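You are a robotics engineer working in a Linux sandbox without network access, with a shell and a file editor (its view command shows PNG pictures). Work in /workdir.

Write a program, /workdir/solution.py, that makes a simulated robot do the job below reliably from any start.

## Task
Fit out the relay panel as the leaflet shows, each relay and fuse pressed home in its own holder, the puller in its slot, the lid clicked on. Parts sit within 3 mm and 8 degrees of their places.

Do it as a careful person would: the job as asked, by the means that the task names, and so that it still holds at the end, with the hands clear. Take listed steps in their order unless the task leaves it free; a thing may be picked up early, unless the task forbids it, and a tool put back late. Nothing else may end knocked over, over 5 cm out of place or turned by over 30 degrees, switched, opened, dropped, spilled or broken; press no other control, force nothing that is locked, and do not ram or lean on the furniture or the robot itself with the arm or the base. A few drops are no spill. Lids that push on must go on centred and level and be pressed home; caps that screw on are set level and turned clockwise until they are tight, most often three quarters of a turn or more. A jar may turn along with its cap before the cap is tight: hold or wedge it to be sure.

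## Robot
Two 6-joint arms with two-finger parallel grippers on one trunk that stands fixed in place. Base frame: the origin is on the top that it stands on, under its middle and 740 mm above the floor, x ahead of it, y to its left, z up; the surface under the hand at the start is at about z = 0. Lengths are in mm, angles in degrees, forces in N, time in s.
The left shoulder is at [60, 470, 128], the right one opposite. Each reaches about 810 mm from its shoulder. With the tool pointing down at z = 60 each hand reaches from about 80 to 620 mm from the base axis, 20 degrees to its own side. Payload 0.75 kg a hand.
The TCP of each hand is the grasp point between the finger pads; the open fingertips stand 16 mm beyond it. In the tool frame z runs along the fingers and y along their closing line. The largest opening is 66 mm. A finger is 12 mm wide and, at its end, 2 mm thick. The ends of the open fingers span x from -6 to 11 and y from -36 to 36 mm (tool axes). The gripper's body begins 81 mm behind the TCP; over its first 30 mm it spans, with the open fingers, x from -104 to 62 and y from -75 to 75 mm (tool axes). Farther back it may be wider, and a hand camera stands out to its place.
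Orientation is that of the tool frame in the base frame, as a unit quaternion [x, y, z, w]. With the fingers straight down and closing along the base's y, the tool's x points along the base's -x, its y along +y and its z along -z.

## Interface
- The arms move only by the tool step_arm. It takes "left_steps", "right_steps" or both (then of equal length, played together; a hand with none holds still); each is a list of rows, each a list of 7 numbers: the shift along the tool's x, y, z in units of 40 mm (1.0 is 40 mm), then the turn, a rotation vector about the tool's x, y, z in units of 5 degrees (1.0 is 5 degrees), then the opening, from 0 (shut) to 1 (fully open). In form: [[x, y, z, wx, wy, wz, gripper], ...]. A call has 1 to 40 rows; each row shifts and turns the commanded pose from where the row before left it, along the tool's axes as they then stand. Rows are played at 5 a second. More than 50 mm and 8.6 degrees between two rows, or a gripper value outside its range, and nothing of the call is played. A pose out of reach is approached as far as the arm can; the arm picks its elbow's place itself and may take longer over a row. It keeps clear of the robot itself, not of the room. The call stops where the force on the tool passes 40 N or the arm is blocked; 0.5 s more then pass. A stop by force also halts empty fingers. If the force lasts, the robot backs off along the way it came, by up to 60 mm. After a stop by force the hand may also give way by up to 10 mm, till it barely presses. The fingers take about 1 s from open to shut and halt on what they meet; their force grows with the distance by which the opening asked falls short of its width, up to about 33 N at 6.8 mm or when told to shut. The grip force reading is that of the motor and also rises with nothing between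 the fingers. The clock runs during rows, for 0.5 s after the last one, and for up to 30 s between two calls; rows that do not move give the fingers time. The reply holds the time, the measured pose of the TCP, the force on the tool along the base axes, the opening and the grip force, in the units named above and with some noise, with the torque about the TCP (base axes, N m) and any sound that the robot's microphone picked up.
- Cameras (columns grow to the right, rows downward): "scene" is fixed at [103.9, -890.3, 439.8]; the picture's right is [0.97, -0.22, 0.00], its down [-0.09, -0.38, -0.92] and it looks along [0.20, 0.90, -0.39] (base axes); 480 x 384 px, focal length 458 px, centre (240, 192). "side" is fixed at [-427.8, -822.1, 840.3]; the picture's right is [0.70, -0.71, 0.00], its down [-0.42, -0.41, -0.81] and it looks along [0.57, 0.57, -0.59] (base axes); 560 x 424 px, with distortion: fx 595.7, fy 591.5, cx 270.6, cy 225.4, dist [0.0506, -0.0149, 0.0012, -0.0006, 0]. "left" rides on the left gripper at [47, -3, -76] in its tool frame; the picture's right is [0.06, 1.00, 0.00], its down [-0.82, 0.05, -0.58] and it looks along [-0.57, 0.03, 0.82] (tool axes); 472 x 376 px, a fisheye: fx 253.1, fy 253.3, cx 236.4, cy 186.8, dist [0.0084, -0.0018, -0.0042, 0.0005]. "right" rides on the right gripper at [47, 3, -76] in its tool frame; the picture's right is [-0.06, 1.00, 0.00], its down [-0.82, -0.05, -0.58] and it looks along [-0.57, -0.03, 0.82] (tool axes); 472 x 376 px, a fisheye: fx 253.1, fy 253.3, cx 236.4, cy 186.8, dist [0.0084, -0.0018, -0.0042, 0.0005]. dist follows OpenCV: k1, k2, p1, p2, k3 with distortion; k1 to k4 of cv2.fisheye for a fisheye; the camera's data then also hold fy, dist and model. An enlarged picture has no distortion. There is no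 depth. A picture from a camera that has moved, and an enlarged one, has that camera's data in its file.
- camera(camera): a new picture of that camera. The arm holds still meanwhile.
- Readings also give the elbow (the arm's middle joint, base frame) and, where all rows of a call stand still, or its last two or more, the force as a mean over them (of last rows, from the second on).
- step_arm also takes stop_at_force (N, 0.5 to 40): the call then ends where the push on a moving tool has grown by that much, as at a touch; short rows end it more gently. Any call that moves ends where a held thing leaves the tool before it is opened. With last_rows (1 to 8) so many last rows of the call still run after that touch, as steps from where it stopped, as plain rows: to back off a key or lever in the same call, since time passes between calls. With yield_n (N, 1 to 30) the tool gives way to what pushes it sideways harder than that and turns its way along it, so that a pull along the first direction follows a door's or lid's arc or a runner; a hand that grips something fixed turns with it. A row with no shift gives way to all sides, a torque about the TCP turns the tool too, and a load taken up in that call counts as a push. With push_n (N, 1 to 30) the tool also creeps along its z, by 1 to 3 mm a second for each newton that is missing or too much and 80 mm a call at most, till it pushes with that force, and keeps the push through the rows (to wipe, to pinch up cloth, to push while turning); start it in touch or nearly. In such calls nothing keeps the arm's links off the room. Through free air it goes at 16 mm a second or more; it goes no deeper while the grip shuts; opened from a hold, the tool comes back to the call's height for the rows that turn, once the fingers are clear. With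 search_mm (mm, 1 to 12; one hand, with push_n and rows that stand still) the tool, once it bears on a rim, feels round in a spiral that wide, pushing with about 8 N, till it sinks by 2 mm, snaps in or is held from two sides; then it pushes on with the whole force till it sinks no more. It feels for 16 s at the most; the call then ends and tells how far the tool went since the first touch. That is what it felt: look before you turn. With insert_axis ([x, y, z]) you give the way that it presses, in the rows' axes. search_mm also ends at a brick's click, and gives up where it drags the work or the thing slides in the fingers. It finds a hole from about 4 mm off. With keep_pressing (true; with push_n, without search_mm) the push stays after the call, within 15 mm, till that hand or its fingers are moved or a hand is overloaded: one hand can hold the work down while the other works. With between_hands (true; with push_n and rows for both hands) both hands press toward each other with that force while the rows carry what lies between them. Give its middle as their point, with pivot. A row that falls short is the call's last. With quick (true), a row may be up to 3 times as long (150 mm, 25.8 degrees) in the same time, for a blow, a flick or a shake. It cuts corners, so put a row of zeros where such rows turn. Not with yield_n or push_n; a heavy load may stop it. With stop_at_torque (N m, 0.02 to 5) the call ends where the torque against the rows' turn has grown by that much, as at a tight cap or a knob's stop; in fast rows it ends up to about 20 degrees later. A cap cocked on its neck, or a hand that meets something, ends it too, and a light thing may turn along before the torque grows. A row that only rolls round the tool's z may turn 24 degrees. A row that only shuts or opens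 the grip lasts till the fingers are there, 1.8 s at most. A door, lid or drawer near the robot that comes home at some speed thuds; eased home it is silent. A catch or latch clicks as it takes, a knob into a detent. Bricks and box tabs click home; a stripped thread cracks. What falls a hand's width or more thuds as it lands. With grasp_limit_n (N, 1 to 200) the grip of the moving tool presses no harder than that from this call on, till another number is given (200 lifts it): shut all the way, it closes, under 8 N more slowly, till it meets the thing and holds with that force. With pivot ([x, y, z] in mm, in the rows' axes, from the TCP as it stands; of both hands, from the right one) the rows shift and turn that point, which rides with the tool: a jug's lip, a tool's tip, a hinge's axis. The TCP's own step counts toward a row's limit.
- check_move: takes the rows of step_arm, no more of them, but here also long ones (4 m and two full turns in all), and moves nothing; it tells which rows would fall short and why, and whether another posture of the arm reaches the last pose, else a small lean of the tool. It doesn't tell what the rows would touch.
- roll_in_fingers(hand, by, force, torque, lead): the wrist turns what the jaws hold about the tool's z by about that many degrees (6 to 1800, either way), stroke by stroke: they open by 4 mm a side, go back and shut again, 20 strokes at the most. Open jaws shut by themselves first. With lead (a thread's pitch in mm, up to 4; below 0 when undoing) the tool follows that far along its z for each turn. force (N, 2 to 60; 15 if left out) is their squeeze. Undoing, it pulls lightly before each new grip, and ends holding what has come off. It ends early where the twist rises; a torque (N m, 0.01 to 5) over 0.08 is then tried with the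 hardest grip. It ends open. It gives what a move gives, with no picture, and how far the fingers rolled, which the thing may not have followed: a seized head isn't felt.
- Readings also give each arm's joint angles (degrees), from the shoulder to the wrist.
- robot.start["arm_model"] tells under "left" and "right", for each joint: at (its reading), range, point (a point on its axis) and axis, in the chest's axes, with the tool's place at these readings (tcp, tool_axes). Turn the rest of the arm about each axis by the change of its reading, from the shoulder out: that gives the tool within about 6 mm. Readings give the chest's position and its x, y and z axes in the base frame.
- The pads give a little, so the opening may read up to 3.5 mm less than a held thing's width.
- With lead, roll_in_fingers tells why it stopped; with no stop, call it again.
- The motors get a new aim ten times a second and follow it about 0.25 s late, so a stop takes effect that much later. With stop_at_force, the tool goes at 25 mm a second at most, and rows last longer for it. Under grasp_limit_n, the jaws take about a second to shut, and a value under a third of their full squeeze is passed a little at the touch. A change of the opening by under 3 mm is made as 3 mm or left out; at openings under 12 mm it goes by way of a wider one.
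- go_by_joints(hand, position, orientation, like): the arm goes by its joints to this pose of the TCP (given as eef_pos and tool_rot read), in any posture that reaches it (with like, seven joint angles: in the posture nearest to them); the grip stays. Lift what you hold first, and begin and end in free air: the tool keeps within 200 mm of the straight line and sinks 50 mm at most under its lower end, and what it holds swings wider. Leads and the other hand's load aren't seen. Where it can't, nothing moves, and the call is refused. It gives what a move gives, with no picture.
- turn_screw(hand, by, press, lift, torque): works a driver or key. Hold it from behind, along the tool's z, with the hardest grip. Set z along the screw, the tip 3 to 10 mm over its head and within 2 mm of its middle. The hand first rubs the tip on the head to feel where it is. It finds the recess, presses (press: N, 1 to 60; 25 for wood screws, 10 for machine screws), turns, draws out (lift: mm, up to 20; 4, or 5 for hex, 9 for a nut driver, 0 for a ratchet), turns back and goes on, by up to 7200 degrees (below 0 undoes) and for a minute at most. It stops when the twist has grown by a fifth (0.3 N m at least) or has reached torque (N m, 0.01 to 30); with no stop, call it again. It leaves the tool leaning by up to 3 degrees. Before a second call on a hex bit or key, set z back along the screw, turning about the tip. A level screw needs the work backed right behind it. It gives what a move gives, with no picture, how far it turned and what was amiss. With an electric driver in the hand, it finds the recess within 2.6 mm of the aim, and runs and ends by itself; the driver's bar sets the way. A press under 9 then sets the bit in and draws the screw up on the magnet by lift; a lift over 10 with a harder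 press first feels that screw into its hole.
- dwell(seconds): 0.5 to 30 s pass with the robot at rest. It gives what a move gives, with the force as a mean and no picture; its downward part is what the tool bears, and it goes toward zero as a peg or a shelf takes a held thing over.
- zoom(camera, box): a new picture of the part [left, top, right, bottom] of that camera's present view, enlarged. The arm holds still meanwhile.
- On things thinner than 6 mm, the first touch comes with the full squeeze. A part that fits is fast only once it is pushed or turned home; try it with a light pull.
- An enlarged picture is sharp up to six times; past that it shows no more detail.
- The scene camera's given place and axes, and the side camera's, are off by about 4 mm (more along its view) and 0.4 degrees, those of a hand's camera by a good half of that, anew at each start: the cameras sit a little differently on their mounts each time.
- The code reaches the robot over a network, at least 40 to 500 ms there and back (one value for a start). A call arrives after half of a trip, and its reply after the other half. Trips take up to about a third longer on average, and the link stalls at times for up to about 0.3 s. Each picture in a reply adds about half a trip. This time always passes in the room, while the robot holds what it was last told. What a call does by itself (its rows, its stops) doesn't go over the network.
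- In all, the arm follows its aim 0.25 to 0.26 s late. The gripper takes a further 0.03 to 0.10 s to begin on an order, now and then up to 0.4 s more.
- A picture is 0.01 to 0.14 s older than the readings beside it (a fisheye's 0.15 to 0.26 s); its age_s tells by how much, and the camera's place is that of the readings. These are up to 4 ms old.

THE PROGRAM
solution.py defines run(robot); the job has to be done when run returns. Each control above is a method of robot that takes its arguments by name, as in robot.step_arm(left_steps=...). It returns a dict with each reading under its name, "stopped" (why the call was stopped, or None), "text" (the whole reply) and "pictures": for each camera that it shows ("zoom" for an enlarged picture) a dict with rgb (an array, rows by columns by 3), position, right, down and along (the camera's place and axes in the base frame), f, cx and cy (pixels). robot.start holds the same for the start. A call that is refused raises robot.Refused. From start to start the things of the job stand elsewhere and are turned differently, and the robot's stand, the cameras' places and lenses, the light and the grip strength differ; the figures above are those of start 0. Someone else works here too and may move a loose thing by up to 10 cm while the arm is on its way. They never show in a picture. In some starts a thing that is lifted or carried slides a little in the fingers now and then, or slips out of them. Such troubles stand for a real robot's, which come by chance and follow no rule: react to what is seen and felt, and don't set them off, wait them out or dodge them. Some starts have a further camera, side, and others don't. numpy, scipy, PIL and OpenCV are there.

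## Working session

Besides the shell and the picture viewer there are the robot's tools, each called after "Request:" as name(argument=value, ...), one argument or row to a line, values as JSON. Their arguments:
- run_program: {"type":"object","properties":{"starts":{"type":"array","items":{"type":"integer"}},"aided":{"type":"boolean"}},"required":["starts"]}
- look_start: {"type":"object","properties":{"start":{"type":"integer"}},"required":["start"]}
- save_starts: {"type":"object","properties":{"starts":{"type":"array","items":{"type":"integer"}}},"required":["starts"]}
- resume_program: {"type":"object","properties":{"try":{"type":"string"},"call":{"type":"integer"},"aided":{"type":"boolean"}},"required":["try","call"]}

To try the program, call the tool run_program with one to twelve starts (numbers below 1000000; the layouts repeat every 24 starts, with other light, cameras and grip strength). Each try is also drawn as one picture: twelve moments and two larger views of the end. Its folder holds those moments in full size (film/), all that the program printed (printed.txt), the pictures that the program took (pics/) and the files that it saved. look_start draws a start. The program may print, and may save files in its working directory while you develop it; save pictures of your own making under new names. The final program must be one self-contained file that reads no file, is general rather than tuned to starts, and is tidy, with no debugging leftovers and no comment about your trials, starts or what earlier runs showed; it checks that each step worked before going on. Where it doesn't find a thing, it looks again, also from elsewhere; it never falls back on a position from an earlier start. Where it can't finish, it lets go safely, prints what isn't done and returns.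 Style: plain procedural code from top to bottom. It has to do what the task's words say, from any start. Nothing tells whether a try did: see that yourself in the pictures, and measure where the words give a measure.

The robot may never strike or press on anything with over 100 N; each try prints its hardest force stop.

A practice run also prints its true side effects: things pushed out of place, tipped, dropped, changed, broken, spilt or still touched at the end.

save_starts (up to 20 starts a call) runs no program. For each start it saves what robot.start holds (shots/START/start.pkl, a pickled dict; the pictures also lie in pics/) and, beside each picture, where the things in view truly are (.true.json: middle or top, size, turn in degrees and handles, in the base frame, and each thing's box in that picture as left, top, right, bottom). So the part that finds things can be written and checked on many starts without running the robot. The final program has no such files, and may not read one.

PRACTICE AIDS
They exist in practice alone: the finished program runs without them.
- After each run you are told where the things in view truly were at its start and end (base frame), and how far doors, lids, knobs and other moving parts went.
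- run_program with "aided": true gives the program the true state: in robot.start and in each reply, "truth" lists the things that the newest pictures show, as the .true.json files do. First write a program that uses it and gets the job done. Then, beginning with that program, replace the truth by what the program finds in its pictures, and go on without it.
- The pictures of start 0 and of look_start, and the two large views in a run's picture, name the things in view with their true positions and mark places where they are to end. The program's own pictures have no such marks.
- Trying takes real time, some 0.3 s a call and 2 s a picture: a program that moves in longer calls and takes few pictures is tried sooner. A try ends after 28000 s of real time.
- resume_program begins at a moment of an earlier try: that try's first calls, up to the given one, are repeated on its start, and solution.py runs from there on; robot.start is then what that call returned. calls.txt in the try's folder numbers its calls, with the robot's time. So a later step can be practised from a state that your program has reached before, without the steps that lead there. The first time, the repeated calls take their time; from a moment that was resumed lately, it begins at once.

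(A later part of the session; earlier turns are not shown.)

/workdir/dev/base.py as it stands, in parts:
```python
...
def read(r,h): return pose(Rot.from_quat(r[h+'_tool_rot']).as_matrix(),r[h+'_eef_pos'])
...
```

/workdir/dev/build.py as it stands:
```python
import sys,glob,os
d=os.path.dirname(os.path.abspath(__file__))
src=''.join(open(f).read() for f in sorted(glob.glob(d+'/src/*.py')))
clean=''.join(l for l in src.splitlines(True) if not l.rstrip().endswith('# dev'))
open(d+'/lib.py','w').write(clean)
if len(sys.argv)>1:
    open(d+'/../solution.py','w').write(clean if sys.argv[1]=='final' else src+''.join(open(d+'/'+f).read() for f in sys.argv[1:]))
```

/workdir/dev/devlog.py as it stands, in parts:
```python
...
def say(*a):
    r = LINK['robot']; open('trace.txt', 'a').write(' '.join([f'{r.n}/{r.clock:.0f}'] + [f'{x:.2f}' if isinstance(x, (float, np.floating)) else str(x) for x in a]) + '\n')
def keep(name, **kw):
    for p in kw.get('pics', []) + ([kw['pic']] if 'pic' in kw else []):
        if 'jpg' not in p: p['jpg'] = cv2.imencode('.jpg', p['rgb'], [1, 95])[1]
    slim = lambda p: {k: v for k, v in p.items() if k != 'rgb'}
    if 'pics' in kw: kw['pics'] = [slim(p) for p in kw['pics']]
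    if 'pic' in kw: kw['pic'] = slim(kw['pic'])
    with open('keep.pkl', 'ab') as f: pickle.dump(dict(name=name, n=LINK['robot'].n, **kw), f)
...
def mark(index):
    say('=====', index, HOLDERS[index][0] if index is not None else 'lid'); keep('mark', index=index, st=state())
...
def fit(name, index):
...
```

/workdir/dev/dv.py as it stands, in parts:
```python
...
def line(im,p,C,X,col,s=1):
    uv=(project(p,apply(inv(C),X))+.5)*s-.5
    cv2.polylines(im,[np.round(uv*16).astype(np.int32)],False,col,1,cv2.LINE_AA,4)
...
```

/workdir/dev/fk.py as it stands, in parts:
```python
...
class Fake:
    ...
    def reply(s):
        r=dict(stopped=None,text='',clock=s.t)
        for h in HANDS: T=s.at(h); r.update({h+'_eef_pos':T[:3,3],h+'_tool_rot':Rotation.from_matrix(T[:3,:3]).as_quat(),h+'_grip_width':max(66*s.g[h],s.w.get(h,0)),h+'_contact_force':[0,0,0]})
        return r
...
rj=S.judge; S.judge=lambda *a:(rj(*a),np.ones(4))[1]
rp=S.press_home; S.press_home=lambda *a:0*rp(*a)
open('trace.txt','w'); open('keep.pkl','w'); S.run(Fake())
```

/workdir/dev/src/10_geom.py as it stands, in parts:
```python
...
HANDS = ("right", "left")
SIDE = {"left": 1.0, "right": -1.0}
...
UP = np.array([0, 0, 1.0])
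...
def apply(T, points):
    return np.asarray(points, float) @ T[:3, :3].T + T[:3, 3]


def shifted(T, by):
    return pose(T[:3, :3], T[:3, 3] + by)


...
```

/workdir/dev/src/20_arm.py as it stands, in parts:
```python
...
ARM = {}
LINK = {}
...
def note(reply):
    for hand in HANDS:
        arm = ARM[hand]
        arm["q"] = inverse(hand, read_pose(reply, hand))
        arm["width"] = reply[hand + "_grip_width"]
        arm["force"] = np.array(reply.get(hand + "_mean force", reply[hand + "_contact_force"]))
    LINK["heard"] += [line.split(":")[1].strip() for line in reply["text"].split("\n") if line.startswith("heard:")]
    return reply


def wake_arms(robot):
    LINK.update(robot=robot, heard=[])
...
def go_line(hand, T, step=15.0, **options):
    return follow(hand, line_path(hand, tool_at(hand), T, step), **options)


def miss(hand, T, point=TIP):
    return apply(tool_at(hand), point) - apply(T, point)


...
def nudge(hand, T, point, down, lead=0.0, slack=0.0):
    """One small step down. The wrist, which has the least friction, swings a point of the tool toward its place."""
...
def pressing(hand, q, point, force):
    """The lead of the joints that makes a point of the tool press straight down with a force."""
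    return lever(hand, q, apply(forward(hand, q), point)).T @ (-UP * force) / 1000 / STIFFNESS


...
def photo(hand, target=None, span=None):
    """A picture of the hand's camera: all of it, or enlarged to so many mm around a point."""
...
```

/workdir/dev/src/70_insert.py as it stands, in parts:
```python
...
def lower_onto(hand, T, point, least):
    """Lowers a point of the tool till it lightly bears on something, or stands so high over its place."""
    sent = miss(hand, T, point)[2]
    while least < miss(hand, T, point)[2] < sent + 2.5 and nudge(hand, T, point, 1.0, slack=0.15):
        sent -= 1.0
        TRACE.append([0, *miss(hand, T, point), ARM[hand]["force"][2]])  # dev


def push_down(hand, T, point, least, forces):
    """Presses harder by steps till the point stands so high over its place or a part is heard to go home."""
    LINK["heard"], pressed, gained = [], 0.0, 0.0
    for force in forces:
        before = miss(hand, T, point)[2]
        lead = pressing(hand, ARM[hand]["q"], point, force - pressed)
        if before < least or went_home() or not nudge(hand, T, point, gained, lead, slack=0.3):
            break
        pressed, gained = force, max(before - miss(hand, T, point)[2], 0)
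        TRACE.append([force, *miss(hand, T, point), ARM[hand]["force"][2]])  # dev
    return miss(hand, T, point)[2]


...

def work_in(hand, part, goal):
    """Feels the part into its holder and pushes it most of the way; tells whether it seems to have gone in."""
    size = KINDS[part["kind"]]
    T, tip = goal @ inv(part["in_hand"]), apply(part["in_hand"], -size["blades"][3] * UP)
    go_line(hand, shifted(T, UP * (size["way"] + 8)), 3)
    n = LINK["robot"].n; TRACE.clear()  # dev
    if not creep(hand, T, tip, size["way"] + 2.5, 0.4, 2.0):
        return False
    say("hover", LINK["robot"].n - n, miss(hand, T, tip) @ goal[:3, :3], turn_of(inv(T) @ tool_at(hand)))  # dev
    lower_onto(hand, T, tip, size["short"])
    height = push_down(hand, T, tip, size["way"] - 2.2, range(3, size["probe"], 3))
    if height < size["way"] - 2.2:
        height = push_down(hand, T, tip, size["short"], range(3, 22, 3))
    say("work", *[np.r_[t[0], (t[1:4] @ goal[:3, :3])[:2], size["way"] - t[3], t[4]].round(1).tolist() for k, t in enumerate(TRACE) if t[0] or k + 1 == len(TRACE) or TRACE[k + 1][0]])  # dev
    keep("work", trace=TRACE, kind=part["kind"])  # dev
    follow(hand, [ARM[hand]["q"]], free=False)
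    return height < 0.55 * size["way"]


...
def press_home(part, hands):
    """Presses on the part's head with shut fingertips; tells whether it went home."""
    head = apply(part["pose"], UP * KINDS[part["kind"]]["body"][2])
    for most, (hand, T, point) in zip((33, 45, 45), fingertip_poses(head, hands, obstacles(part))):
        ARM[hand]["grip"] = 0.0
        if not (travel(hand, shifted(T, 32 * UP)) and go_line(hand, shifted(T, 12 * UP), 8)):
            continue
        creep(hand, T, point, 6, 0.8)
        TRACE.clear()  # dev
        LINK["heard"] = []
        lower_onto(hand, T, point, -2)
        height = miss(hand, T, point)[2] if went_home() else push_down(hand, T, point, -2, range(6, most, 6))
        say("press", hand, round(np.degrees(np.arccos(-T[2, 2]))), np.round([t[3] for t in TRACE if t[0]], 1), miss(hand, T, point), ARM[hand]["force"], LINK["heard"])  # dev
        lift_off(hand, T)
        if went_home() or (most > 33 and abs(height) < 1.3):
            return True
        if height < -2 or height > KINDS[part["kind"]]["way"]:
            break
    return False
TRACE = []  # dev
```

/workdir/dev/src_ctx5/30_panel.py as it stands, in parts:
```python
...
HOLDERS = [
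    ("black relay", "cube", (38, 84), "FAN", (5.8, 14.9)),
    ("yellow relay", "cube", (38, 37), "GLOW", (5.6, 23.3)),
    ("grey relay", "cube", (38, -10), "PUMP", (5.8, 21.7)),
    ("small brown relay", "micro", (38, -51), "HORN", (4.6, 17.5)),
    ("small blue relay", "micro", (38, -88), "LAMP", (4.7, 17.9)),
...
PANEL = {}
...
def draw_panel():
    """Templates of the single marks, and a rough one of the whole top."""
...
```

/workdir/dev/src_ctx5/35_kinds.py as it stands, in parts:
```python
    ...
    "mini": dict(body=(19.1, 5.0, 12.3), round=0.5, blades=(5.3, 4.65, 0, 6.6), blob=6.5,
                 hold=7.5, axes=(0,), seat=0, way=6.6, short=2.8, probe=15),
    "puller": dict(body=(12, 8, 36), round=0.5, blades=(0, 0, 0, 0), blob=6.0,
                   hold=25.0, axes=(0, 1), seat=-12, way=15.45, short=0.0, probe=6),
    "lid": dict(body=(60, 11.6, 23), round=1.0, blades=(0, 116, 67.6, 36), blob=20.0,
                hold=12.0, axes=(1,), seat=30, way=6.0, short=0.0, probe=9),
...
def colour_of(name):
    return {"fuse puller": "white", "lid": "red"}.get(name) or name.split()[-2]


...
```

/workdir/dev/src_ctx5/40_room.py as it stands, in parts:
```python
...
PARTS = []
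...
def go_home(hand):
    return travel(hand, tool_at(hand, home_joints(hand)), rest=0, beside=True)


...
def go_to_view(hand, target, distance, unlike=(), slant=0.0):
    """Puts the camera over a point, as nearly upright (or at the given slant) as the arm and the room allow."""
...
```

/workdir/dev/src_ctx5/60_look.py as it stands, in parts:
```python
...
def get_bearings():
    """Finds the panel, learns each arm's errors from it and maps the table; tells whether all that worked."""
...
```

```bash
cd /workdir/dev; cat > ed.py <<'E'
def sub(f,a,b):
    f='/workdir/dev/src/'+f; s=open(f).read(); assert s.count(a)==1,(f,a,s.count(a)); open(f,'w').write(s.replace(a,b))
def between(f,a,b,new):
    f='/workdir/dev/src/'+f; s=open(f).read(); i=s.index(a); j=s.index(b,i) if b else len(s); open(f,'w').write(s[:i]+new+s[j:])
E
python3 - <<'E'
from ed import *
f='70_insert.py'
between(f,'def push_down(','def work_in(','''def push_down(hand, T, point, least, step, most):
    """Presses harder by steps of force till the point stands so high over its place or a part is heard to go home."""
    gained = 0.0
    for _ in range(most // step):
        before, lead = miss(hand, T, point)[2], pressing(hand, ARM[hand]["q"], point, step)
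        if before < least or went_home() or not nudge(hand, T, point, gained, lead, slack=0.3):
            break
        gained = max(before - miss(hand, T, point)[2], 0)
        TRACE.append([1, *miss(hand, T, point), ARM[hand]["force"][2]])  # dev
    return miss(hand, T, point)[2]


def went_home():
    """Whether a part was heard to go home, and not to come out again."""
    return [sound for sound in ["pop"] + LINK["heard"] if sound in ("snap", "click", "pop")][-1] != "pop"


''')
sub(f,'''    height = push_down(hand, T, tip, size["way"] - 2.2, range(3, size["probe"], 3))
    if height < size["way"] - 2.2:
        height = push_down(hand, T, tip, size["short"], range(3, 22, 3))
''','''    height = push_down(hand, T, tip, size["way"] - 2.2, 3, size["probe"])
    if height < size["way"] - 2.2:
        height = push_down(hand, T, tip, size["short"], 3, 30 - size["probe"])
''')
sub(f,'''    go_line(hand, shifted(T, UP * (size["way"] + 8)), 3)
''','''    LINK["heard"] = []
    go_line(hand, shifted(T, UP * (size["way"] + 8)), 3)
''')
sub(f,'''        LINK["heard"] = []
        lower_onto(hand, T, point, -2)
        height = miss(hand, T, point)[2] if went_home() else push_down(hand, T, point, -2, range(6, most, 6))
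''','''        lower_onto(hand, T, point, -2)
        height = push_down(hand, T, point, -2, 6, most)
''')
sub(f,'zip((33, 45, 45)','zip((30, 42, 42)'); sub(f,'(most > 33 and','(most > 30 and')
sub(f,'''[np.r_[t[0], (t[1:4]''','''[np.r_[(t[1:4]''')
s=open('src/35_kinds.py').read().replace('probe=9','probe=6').replace('probe=15','probe=12').replace('short=0.0, probe=6),\n    "lid"','short=0.0, probe=3),\n    "lid"'); open('src/35_kinds.py','w').write(s)
E
grep -n probe src/35_kinds.py; cat > e21.py <<'E'
LIMIT = 2100
def both_views(tag):
    for h in HANDS: keep(tag, pic=photo(h))
def main(robot):
    wake_arms(robot); draw_panel()
    PARTS[:] = [dict(name=name, kind=kind, colour=colour_of(name), place=None, pose=None) for name, kind, *_ in HOLDERS + [("lid", "lid")]]
    get_bearings()
    globals()['survey'] = lambda: None
    for index in (16, 10, 18, None):
        mark(index); say('RESULT', fit(HOLDERS[index][0] if index is not None else 'lid', index))
    for hand in HANDS: go_home(hand)
    for hand in HANDS:
        if go_to_view(hand, apply(PANEL['pose'], [0, 100 * SIDE[hand], 0]), 200, slant=55) is not None: keep('end', pic=photo(hand))
    for hand in HANDS: go_home(hand)
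E
python3 build.py devlog.py e21.py; cat > fk21.py <<'E'
E
sed -i 's/S.press_home=lambda \*a:0\*rp(\*a)/S.press_home=lambda *a:(rp(*a),True)[1]/' fk.py; ls /tmp/map*.pkl | head -2; time OMP_NUM_THREADS=1 timeout 500 python3 fk.py 1; cut -c1-220 /tmp/trace.txt | tail -50
```

```text
10:#   probe   the force that may bear on it before it is known to have entered
14:                 hold=12.0, axes=(0, 1), seat=0, way=10.2, short=2.0, probe=6),
16:                  hold=12.0, axes=(0, 1), seat=0, way=10.2, short=2.0, probe=6),
18:                 hold=12.0, axes=(0,), seat=0, way=12.8, short=2.5, probe=6),
20:                 hold=7.5, axes=(0,), seat=0, way=6.6, short=2.8, probe=12),
22:                   hold=25.0, axes=(0, 1), seat=-12, way=15.45, short=0.0, probe=3),
24:                hold=12.0, axes=(1,), seat=30, way=6.0, short=0.0, probe=6),
/tmp/map0.pkl
/tmp/map1.pkl
calls 265 clock 364 real 13 cpu 13
27/42 direct left 1.35 52
29/47 there 2.00 [0. 0. 0.]
36/55 take left True [0.  0.  0.7] 29.10
37/56 width 19.10 19.10
43/74 inspect True 1.80 [0. 0. 0. 0. 0. 0.] [ 0. -0. -0.]
47/78 hover 3 [ 0.  -0.   9.6] [-0.  0.  0.]
54/84 work [0.0, -0.1, 4.0, 0.0]
57/85 inspect True 1.80 [0. 0. 0. 0. 0. 0.] [-0. -0. -0.]
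57/85 stands [ 0.  -0.1  2.6 -0.  -0.  -0. ]
74/109 press left 0 [] [ 0.  -0.  -2.8] [0 0 0] []
75/111 RESULT True
75/111 ===== 10 small red fuse
79/117 move left 2.92 0.12 0 [414.  384.    2.5]
81/120 there 2.00 [0. 0. 0.]
88/126 take left True [ 0.  -0.   0.7] 29.10
89/127 width 19.10 19.10
101/147 direct left 1.01 52
103/151 there 2.00 [0. 0. 0.]
110/159 take left True [0.  0.  0.7] 29.10
111/160 width 19.10 19.10
117/176 inspect True 1.80 [0. 0. 0. 0. 0. 0.] [ 0. -0. -0.]
121/180 hover 3 [ 0.  -0.   9.6] [-0. -0.  0.]
128/186 work [0.1, -0.1, 4.0, 0.0]
131/187 inspect True 1.80 [0. 0. 0. 0. 0. 0.] [ 0. -0. -0.]
131/187 stands [ 0.1 -0.1  2.6 -0.  -0.   0. ]
148/211 press left 0 [] [ 0.  -0.  -2.7] [0 0 0] []
149/213 RESULT True
149/213 ===== 18 fuse puller
153/217 direct left 0.90 0
155/221 there 2.00 [0. 0. 0.]
164/229 take left True [ 0.  -0.   0.6] 22
165/230 width 12.00 12
171/244 inspect True 1.80 [0. 0. 0. 0. 0. 0.] [ 0.  0. -0.]
175/248 hover 3 [ 0.   0.  18.4] [ 0. -0. -0.]
194/265 work [0.0, 0.0, 16.0, 0.0]
197/267 inspect True 1.80 [0. 0. 0. 0. 0. 0.] [ 0.  0. -0.]
197/267 stands [ 0.   0.  -0.6  0.  -0.   0. ]
199/269 RESULT True
199/269 ===== None lid
204/280 direct left 0.14 0
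206/287 there 2.00 [0. 0. 0.]
215/295 take left True [-0.   0.   0.6] 21.60
216/296 width 11.60 11.60
222/312 inspect True 1.80 [0. 0. 0. 0. 0. 0.] [ 0.  0. -0.]
226/316 hover 3 [0. 0. 9.] [0. 0. 0.]
235/324 work [0.0, 0.0, 6.0, 0.0]
238/325 inspect True 1.80 [0. 0. 0. 0. 0. 0.] [ 0.  0. -0.]
238/325 stands [ 0.  0. -0. -0. -0. -0.]
255/344 press left 0 [] [ 0.  -0.  -2.8] [0 0 0] []
256/346 RESULT True
real	0m13.188s
user	0m12.838s
sys	0m0.256s
```

```bash
cd /workdir/dev; python3 - <<'E'
from ed import *
sub('20_arm.py','''    LINK["heard"] += [line.split(":")[1].strip() for line in reply["text"].split("\\n") if line.startswith("heard:")]
''','''    for line in reply["text"].split("\\n"):
        if line.startswith("heard:"):
            LINK["heard"] += line.replace(",", " ").split()[1:]
''')
E
python3 build.py devlog.py e21.py; (nohup sh -c 'for i in $(seq 1 40); do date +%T; free -m | sed -n 2p; ps -eo rss,pcpu,comm --sort=-rss | sed -n 2,4p; sleep 45; done' > /tmp/mon.txt 2>&1 &)
```

```text
(no output)
```

Request:
run_program(
  starts=[0,1,2,3,4,5,6,9],
)

```text
start 0: the program ran to its end; ended at 569 s after 411 calls; force stops 0; side effects: none; picture: runs/028_start0/film.png
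truly, at the start (base frame, mm): fuse puller middle [253.0, 169.0, 22.0], turned -90.0 degrees; black relay middle [113.0, -308.0, 14.0], turned 94.0 degrees; yellow relay middle [329.0, -166.0, 20.0], turned -77.0 degrees; grey relay middle [150.0, 24.0, 14.0], turned 129.0 degrees; small brown relay middle [443.0, -183.0, 8.0], turned -4.0 degrees; small blue relay middle [378.0, -448.0, 8.0], turned -29.0 degrees; large blue fuse middle [412.0, -346.0, 4.0], turned -99.0 degrees; large orange fuse middle [163.0, -374.0, 4.0], turned -78.0 degrees; large red fuse middle [375.0, -227.0, 4.0], turned 143.0 degrees; large green fuse middle [399.0, -100.0, 4.0], turned -52.0 degrees; small orange fuse middle [279.0, 383.0, 3.0], turned -108.0 degrees; small red fuse middle [122.0, 339.0, 3.0], turned -132.0 degrees; small blue fuse middle [420.0, 13.0, 3.0], turned 62.0 degrees; small yellow fuse middle [107.0, 131.0, 3.0], turned 59.0 degrees; small red fuse middle [172.0, -122.0, 3.0], turned -139.0 degrees; small green fuse middle [454.0, -97.0, 3.0], turned 70.0 degrees
truly, at the end (base frame, mm): fuse puller middle [291.0, -124.0, 38.0], turned -90.0 degrees; black relay middle [113.0, -308.0, 14.0], turned 94.0 degrees; yellow relay middle [329.0, -166.0, 20.0], turned -77.0 degrees; grey relay middle [150.0, 24.0, 14.0], turned 129.0 degrees; small brown relay middle [443.0, -183.0, 8.0], turned -4.0 degrees; small blue relay middle [378.0, -448.0, 8.0], turned -29.0 degrees; large blue fuse middle [412.0, -346.0, 4.0], turned -99.0 degrees; large orange fuse middle [163.0, -374.0, 4.0], turned -78.0 degrees; large red fuse middle [375.0, -227.0, 4.0], turned 143.0 degrees; large green fuse middle [399.0, -100.0, 4.0], turned -52.0 degrees; small orange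 fuse middle [279.0, 383.0, 3.0], turned -108.0 degrees; small red fuse middle [256.0, 39.0, 37.0], turned 0.0 degrees; small blue fuse middle [256.0, -99.0, 38.0], turned 0.0 degrees; small yellow fuse middle [107.0, 131.0, 3.0], turned 59.0 degrees; small red fuse middle [172.0, -122.0, 3.0], turned -139.0 degrees; small green fuse middle [454.0, -97.0, 3.0], turned 70.0 degrees
calls 411 clock 569 real 809 cpu 34

start 1: the program ran to its end; ended at 698 s after 409 calls; force stops 0; side effects: none; picture: runs/028_start1/film.png
truly, at the start (base frame, mm): fuse puller middle [277.0, 267.0, 22.0], turned -91.0 degrees; black relay middle [240.0, -76.0, 24.0], turned -146.0 degrees; yellow relay middle [235.0, -381.0, 14.0], turned -82.0 degrees; grey relay middle [360.0, -115.0, 14.0], turned 22.0 degrees; small brown relay middle [155.0, -21.0, 8.0], turned 31.0 degrees; small blue relay middle [456.0, 10.0, 8.0], turned 142.0 degrees; large blue fuse middle [76.0, -112.0, 4.0], turned 168.0 degrees; large orange fuse middle [163.0, 52.0, 4.0], turned -4.0 degrees; large red fuse middle [452.0, -153.0, 4.0], turned 159.0 degrees; large green fuse middle [387.0, -284.0, 4.0], turned 2.0 degrees; small orange fuse middle [132.0, 196.0, 3.0], turned -172.0 degrees; small red fuse middle [106.0, 263.0, 3.0], turned -56.0 degrees; small blue fuse middle [162.0, 133.0, 3.0], turned -150.0 degrees; small yellow fuse middle [227.0, 338.0, 3.0], turned 142.0 degrees; small red fuse middle [183.0, 259.0, 3.0], turned 59.0 degrees; small green fuse middle [395.0, 12.0, 3.0], turned -174.0 degrees
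truly, at the end (base frame, mm): fuse puller middle [291.0, -24.0, 38.0], turned 90.0 degrees; black relay middle [240.0, -76.0, 24.0], turned -146.0 degrees; yellow relay middle [235.0, -381.0, 14.0], turned -82.0 degrees; grey relay middle [360.0, -115.0, 14.0], turned 22.0 degrees; small brown relay middle [155.0, -21.0, 8.0], turned 31.0 degrees; small blue relay middle [456.0, 10.0, 8.0], turned 142.0 degrees; large blue fuse middle [76.0, -112.0, 4.0], turned 168.0 degrees; large orange fuse middle [163.0, 52.0, 4.0], turned -4.0 degrees; large red fuse middle [452.0, -153.0, 4.0], turned 159.0 degrees; large green fuse middle [387.0, -284.0, 4.0], turned 2.0 degrees; small orange fuse middle [132.0, 196.0, 3.0], turned -172.0 degrees; small red fuse middle [106.0, 263.0, 3.0], turned -56.0 degrees; small blue fuse middle [256.0, 1.0, 38.0], turned 0.0 degrees; small yellow fuse middle [227.0, 338.0, 3.0], turned 142.0 degrees; small red fuse middle [256.0, 139.0, 37.0], turned 0.0 degrees; small green fuse middle [395.0, 12.0, 3.0], turned -174.0 degrees
calls 409 clock 697 real 958 cpu 35

start 2: the program ran to its end; ended at 673 s after 381 calls; force stops 0; side effects: none; picture: runs/028_start2/film.png
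truly, at the start (base frame, mm): fuse puller middle [289.0, 183.0, 22.0], turned -85.0 degrees; black relay middle [168.0, -22.0, 14.0], turned -121.0 degrees; yellow relay middle [188.0, -365.0, 14.0], turned -138.0 degrees; grey relay middle [382.0, -272.0, 14.0], turned -55.0 degrees; small brown relay middle [135.0, -234.0, 8.0], turned 21.0 degrees; small blue relay middle [438.0, -356.0, 8.0], turned 98.0 degrees; large blue fuse middle [427.0, -55.0, 4.0], turned -132.0 degrees; large orange fuse middle [260.0, -167.0, 10.0], turned 7.0 degrees; large red fuse middle [104.0, -149.0, 4.0], turned -119.0 degrees; large green fuse middle [163.0, -175.0, 4.0], turned 148.0 degrees; small orange fuse middle [180.0, 379.0, 3.0], turned 5.0 degrees; small red fuse middle [468.0, 151.0, 3.0], turned -173.0 degrees; small blue fuse middle [167.0, 238.0, 3.0], turned 77.0 degrees; small yellow fuse middle [463.0, 14.0, 3.0], turned -93.0 degrees; small red fuse middle [444.0, 57.0, 3.0], turned -62.0 degrees; small green fuse middle [136.0, 88.0, 3.0], turned -170.0 degrees
truly, at the end (base frame, mm): fuse puller middle [291.0, -124.0, 38.0], turned -90.0 degrees; black relay middle [168.0, -22.0, 14.0], turned -121.0 degrees; yellow relay middle [188.0, -365.0, 14.0], turned -138.0 degrees; grey relay middle [382.0, -272.0, 14.0], turned -55.0 degrees; small brown relay middle [135.0, -234.0, 8.0], turned 21.0 degrees; small blue relay middle [438.0, -356.0, 8.0], turned 98.0 degrees; large blue fuse middle [427.0, -55.0, 4.0], turned -132.0 degrees; large orange fuse middle [260.0, -167.0, 10.0], turned 7.0 degrees; large red fuse middle [104.0, -149.0, 4.0], turned -119.0 degrees; large green fuse middle [163.0, -175.0, 4.0], turned 148.0 degrees; small orange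 fuse middle [180.0, 379.0, 3.0], turned 5.0 degrees; small red fuse middle [468.0, 151.0, 3.0], turned -173.0 degrees; small blue fuse middle [167.0, 238.0, 3.0], turned 77.0 degrees; small yellow fuse middle [463.0, 14.0, 3.0], turned -93.0 degrees; small red fuse middle [256.0, 39.0, 37.0], turned 0.0 degrees; small green fuse middle [136.0, 88.0, 3.0], turned -170.0 degrees
calls 381 clock 673 real 899 cpu 31

start 3: the program ran to its end; ended at 716 s after 470 calls; force stops 0; side effects: none; picture: runs/028_start3/film.png
truly, at the start (base frame, mm): fuse puller middle [288.0, 249.0, 22.0], turned -83.0 degrees; black relay middle [438.0, -85.0, 14.0], turned 7.0 degrees; yellow relay middle [404.0, -244.0, 14.0], turned -152.0 degrees; grey relay middle [122.0, -255.0, 14.0], turned -12.0 degrees; small brown relay middle [463.0, -212.0, 8.0], turned -73.0 degrees; small blue relay middle [139.0, -330.0, 8.0], turned -116.0 degrees; large blue fuse middle [368.0, -118.0, 4.0], turned 131.0 degrees; large orange fuse middle [175.0, 20.0, 4.0], turned 81.0 degrees; large red fuse middle [149.0, -134.0, 4.0], turned 146.0 degrees; large green fuse middle [335.0, -321.0, 4.0], turned -11.0 degrees; small orange fuse middle [34.0, 236.0, 3.0], turned 103.0 degrees; small red fuse middle [443.0, 112.0, 3.0], turned -32.0 degrees; small blue fuse middle [107.0, 163.0, 3.0], turned -80.0 degrees; small yellow fuse middle [100.0, 239.0, 3.0], turned 119.0 degrees; small red fuse middle [161.0, 130.0, 3.0], turned 94.0 degrees; small green fuse middle [446.0, 51.0, 3.0], turned -82.0 degrees
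truly, at the end (base frame, mm): fuse puller middle [291.0, -24.0, 38.0], turned 90.0 degrees; black relay middle [438.0, -85.0, 14.0], turned 7.0 degrees; yellow relay middle [404.0, -244.0, 14.0], turned -152.0 degrees; grey relay middle [122.0, -255.0, 14.0], turned -12.0 degrees; small brown relay middle [463.0, -212.0, 8.0], turned -73.0 degrees; small blue relay middle [139.0, -330.0, 8.0], turned -116.0 degrees; large blue fuse middle [368.0, -118.0, 4.0], turned 131.0 degrees; large orange fuse middle [175.0, 20.0, 4.0], turned 81.0 degrees; large red fuse middle [149.0, -134.0, 4.0], turned 146.0 degrees; large green fuse middle [335.0, -321.0, 4.0], turned -11.0 degrees; small orange fuse middle [34.0, 236.0, 3.0], turned 103.0 degrees; small red fuse middle [256.0, 139.0, 37.0], turned 0.0 degrees; small blue fuse middle [256.0, 1.0, 37.0], turned 0.0 degrees; small yellow fuse middle [100.0, 239.0, 3.0], turned 119.0 degrees; small red fuse middle [161.0, 130.0, 3.0], turned 94.0 degrees; small green fuse middle [446.0, 51.0, 3.0], turned -82.0 degrees
calls 470 clock 716 real 1025 cpu 36

start 4: the program ran to its end; ended at 817 s after 449 calls; force stops 0; side effects: none; picture: runs/028_start4/film.png
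truly, at the start (base frame, mm): fuse puller middle [248.0, 170.0, 22.0], turned -90.0 degrees; black relay middle [411.0, -185.0, 14.0], turned -20.0 degrees; yellow relay middle [362.0, -402.0, 14.0], turned 92.0 degrees; grey relay middle [168.0, 21.0, 14.0], turned -138.0 degrees; small brown relay middle [121.0, -231.0, 8.0], turned 35.0 degrees; small blue relay middle [184.0, -39.0, 8.0], turned -85.0 degrees; large blue fuse middle [176.0, -338.0, 4.0], turned 75.0 degrees; large orange fuse middle [415.0, -254.0, 4.0], turned 2.0 degrees; large red fuse middle [198.0, -460.0, 4.0], turned 55.0 degrees; large green fuse middle [394.0, -129.0, 4.0], turned -24.0 degrees; small orange fuse middle [304.0, 394.0, 3.0], turned -41.0 degrees; small red fuse middle [72.0, 169.0, 3.0], turned 9.0 degrees; small blue fuse middle [352.0, 157.0, 3.0], turned -133.0 degrees; small yellow fuse middle [98.0, 236.0, 3.0], turned -10.0 degrees; small red fuse middle [336.0, 284.0, 3.0], turned -94.0 degrees; small green fuse middle [391.0, 84.0, 3.0], turned 126.0 degrees
truly, at the end (base frame, mm): fuse puller middle [291.0, -124.0, 38.0], turned -90.0 degrees; black relay middle [411.0, -185.0, 14.0], turned -20.0 degrees; yellow relay middle [362.0, -402.0, 14.0], turned 92.0 degrees; grey relay middle [168.0, 21.0, 14.0], turned -138.0 degrees; small brown relay middle [121.0, -231.0, 8.0], turned 35.0 degrees; small blue relay middle [184.0, -39.0, 8.0], turned -85.0 degrees; large blue fuse middle [176.0, -338.0, 4.0], turned 75.0 degrees; large orange fuse middle [415.0, -254.0, 4.0], turned 2.0 degrees; large red fuse middle [198.0, -460.0, 4.0], turned 55.0 degrees; large green fuse middle [394.0, -129.0, 4.0], turned -24.0 degrees; small orange fuse middle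 [304.0, 394.0, 3.0], turned -41.0 degrees; small red fuse middle [72.0, 169.0, 3.0], turned 9.0 degrees; small blue fuse middle [256.0, -99.0, 37.0], turned 0.0 degrees; small yellow fuse middle [98.0, 236.0, 3.0], turned -10.0 degrees; small red fuse middle [256.0, 39.0, 37.0], turned 0.0 degrees; small green fuse middle [391.0, 84.0, 3.0], turned 126.0 degrees
calls 449 clock 817 real 1083 cpu 35

start 5: the program ran to its end; ended at 573 s after 422 calls; force stops 0; side effects: none; picture: runs/028_start5/film.png
truly, at the start (base frame, mm): fuse puller middle [273.0, 195.0, 22.0], turned -93.0 degrees; black relay middle [162.0, -142.0, 14.0], turned 169.0 degrees; yellow relay middle [433.0, -366.0, 14.0], turned -120.0 degrees; grey relay middle [444.0, -424.0, 14.0], turned -159.0 degrees; small brown relay middle [61.0, -267.0, 8.0], turned -157.0 degrees; small blue relay middle [371.0, -421.0, 8.0], turned 43.0 degrees; large blue fuse middle [367.0, -336.0, 4.0], turned -156.0 degrees; large orange fuse middle [154.0, -344.0, 4.0], turned 91.0 degrees; large red fuse middle [379.0, -252.0, 4.0], turned -167.0 degrees; large green fuse middle [434.0, -237.0, 4.0], turned -139.0 degrees; small orange fuse middle [192.0, 286.0, 3.0], turned -128.0 degrees; small red fuse middle [106.0, 78.0, 3.0], turned -41.0 degrees; small blue fuse middle [251.0, 122.0, 6.0], turned -142.0 degrees; small yellow fuse middle [154.0, 214.0, 3.0], turned -77.0 degrees; small red fuse middle [410.0, 31.0, 3.0], turned -130.0 degrees; small green fuse middle [427.0, 81.0, 3.0], turned -175.0 degrees
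truly, at the end (base frame, mm): fuse puller middle [291.0, -124.0, 38.0], turned -90.0 degrees; black relay middle [162.0, -142.0, 14.0], turned 169.0 degrees; yellow relay middle [433.0, -366.0, 14.0], turned -120.0 degrees; grey relay middle [444.0, -424.0, 14.0], turned -159.0 degrees; small brown relay middle [61.0, -267.0, 8.0], turned -157.0 degrees; small blue relay middle [371.0, -421.0, 8.0], turned 43.0 degrees; large blue fuse middle [367.0, -336.0, 4.0], turned -156.0 degrees; large orange fuse middle [154.0, -344.0, 4.0], turned 91.0 degrees; large red fuse middle [379.0, -252.0, 4.0], turned -167.0 degrees; large green fuse middle [434.0, -237.0, 4.0], turned -139.0 degrees; small orange fuse middle [192.0, 286.0, 3.0], turned -128.0 degrees; small red fuse middle [256.0, 39.0, 37.0], turned 0.0 degrees; small blue fuse middle [251.0, 122.0, 6.0], turned -142.0 degrees; small yellow fuse middle [154.0, 214.0, 3.0], turned -77.0 degrees; small red fuse middle [410.0, 31.0, 3.0], turned -130.0 degrees; small green fuse middle [427.0, 81.0, 3.0], turned -175.0 degrees
calls 422 clock 573 real 805 cpu 34

start 6: the program ran to its end; ended at 547 s after 354 calls; force stops 0; side effects: none; picture: runs/028_start6/film.png
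truly, at the start (base frame, mm): fuse puller middle [253.0, 269.0, 22.0], turned -90.0 degrees; black relay middle [410.0, -87.0, 14.0], turned -24.0 degrees; yellow relay middle [442.0, -232.0, 14.0], turned -86.0 degrees; grey relay middle [361.0, -144.0, 14.0], turned 113.0 degrees; small brown relay middle [414.0, -174.0, 8.0], turned 99.0 degrees; small blue relay middle [94.0, 46.0, 8.0], turned -69.0 degrees; large blue fuse middle [409.0, -321.0, 4.0], turned 23.0 degrees; large orange fuse middle [420.0, 62.0, 4.0], turned 82.0 degrees; large red fuse middle [388.0, -429.0, 4.0], turned 140.0 degrees; large green fuse middle [123.0, 129.0, 4.0], turned -53.0 degrees; small orange fuse middle [181.0, 89.0, 3.0], turned 28.0 degrees; small red fuse middle [215.0, 138.0, 5.0], turned -89.0 degrees; small blue fuse middle [200.0, 233.0, 3.0], turned 108.0 degrees; small yellow fuse middle [56.0, 150.0, 3.0], turned 155.0 degrees; small red fuse middle [416.0, 119.0, 3.0], turned -159.0 degrees; small green fuse middle [462.0, 271.0, 3.0], turned -156.0 degrees
truly, at the end (base frame, mm): fuse puller middle [291.0, -24.0, 38.0], turned -90.0 degrees; black relay middle [410.0, -87.0, 14.0], turned -24.0 degrees; yellow relay middle [442.0, -232.0, 14.0], turned -86.0 degrees; grey relay middle [361.0, -144.0, 14.0], turned 113.0 degrees; small brown relay middle [414.0, -174.0, 8.0], turned 99.0 degrees; small blue relay middle [94.0, 46.0, 8.0], turned -69.0 degrees; large blue fuse middle [409.0, -321.0, 4.0], turned 23.0 degrees; large orange fuse middle [420.0, 62.0, 4.0], turned 82.0 degrees; large red fuse middle [388.0, -429.0, 4.0], turned 140.0 degrees; large green fuse middle [123.0, 129.0, 4.0], turned -53.0 degrees; small orange fuse middle [181.0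, 89.0, 3.0], turned 28.0 degrees; small red fuse middle [215.0, 138.0, 5.0], turned -89.0 degrees; small blue fuse middle [200.0, 233.0, 3.0], turned 108.0 degrees; small yellow fuse middle [56.0, 150.0, 3.0], turned 155.0 degrees; small red fuse middle [256.0, 139.0, 37.0], turned 0.0 degrees; small green fuse middle [462.0, 271.0, 3.0], turned -156.0 degrees
calls 354 clock 547 real 656 cpu 32

start 9: the program ran to its end; ended at 580 s after 422 calls; force stops 0; side effects: none; picture: runs/028_start9/film.png
truly, at the start (base frame, mm): fuse puller middle [253.0, 278.0, 22.0], turned -96.0 degrees; black relay middle [412.0, 139.0, 14.0], turned -109.0 degrees; yellow relay middle [136.0, -229.0, 14.0], turned -164.0 degrees; grey relay middle [415.0, -42.0, 14.0], turned -138.0 degrees; small brown relay middle [429.0, -249.0, 8.0], turned -57.0 degrees; small blue relay middle [343.0, -80.0, 13.0], turned -28.0 degrees; large blue fuse middle [517.0, -268.0, 4.0], turned 51.0 degrees; large orange fuse middle [166.0, -56.0, 4.0], turned 67.0 degrees; large red fuse middle [225.0, -72.0, 13.0], turned -155.0 degrees; large green fuse middle [351.0, -388.0, 4.0], turned -86.0 degrees; small orange fuse middle [190.0, 407.0, 3.0], turned -7.0 degrees; small red fuse middle [115.0, 141.0, 3.0], turned -66.0 degrees; small blue fuse middle [182.0, 17.0, 3.0], turned -1.0 degrees; small yellow fuse middle [152.0, 76.0, 3.0], turned -60.0 degrees; small red fuse middle [197.0, 95.0, 3.0], turned 60.0 degrees; small green fuse middle [85.0, 293.0, 3.0], turned 4.0 degrees
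truly, at the end (base frame, mm): fuse puller middle [291.0, -24.0, 38.0], turned 90.0 degrees; black relay middle [412.0, 139.0, 14.0], turned -109.0 degrees; yellow relay middle [136.0, -229.0, 14.0], turned -164.0 degrees; grey relay middle [415.0, -42.0, 14.0], turned -138.0 degrees; small brown relay middle [429.0, -249.0, 8.0], turned -57.0 degrees; small blue relay middle [343.0, -80.0, 13.0], turned -28.0 degrees; large blue fuse middle [517.0, -268.0, 4.0], turned 51.0 degrees; large orange fuse middle [166.0, -56.0, 4.0], turned 67.0 degrees; large red fuse middle [225.0, -72.0, 13.0], turned -155.0 degrees; large green fuse middle [351.0, -388.0, 4.0], turned -86.0 degrees; small orange fuse middle [190.0, 407.0, 3.0], turned -7.0 degrees; small red fuse middle [255.0, 139.0, 37.0], turned 0.0 degrees; small blue fuse middle [182.0, 17.0, 3.0], turned -1.0 degrees; small yellow fuse middle [152.0, 76.0, 3.0], turned -60.0 degrees; small red fuse middle [197.0, 95.0, 3.0], turned 60.0 degrees; small green fuse middle [85.0, 293.0, 3.0], turned 4.0 degrees
calls 422 clock 580 real 789 cpu 35
```

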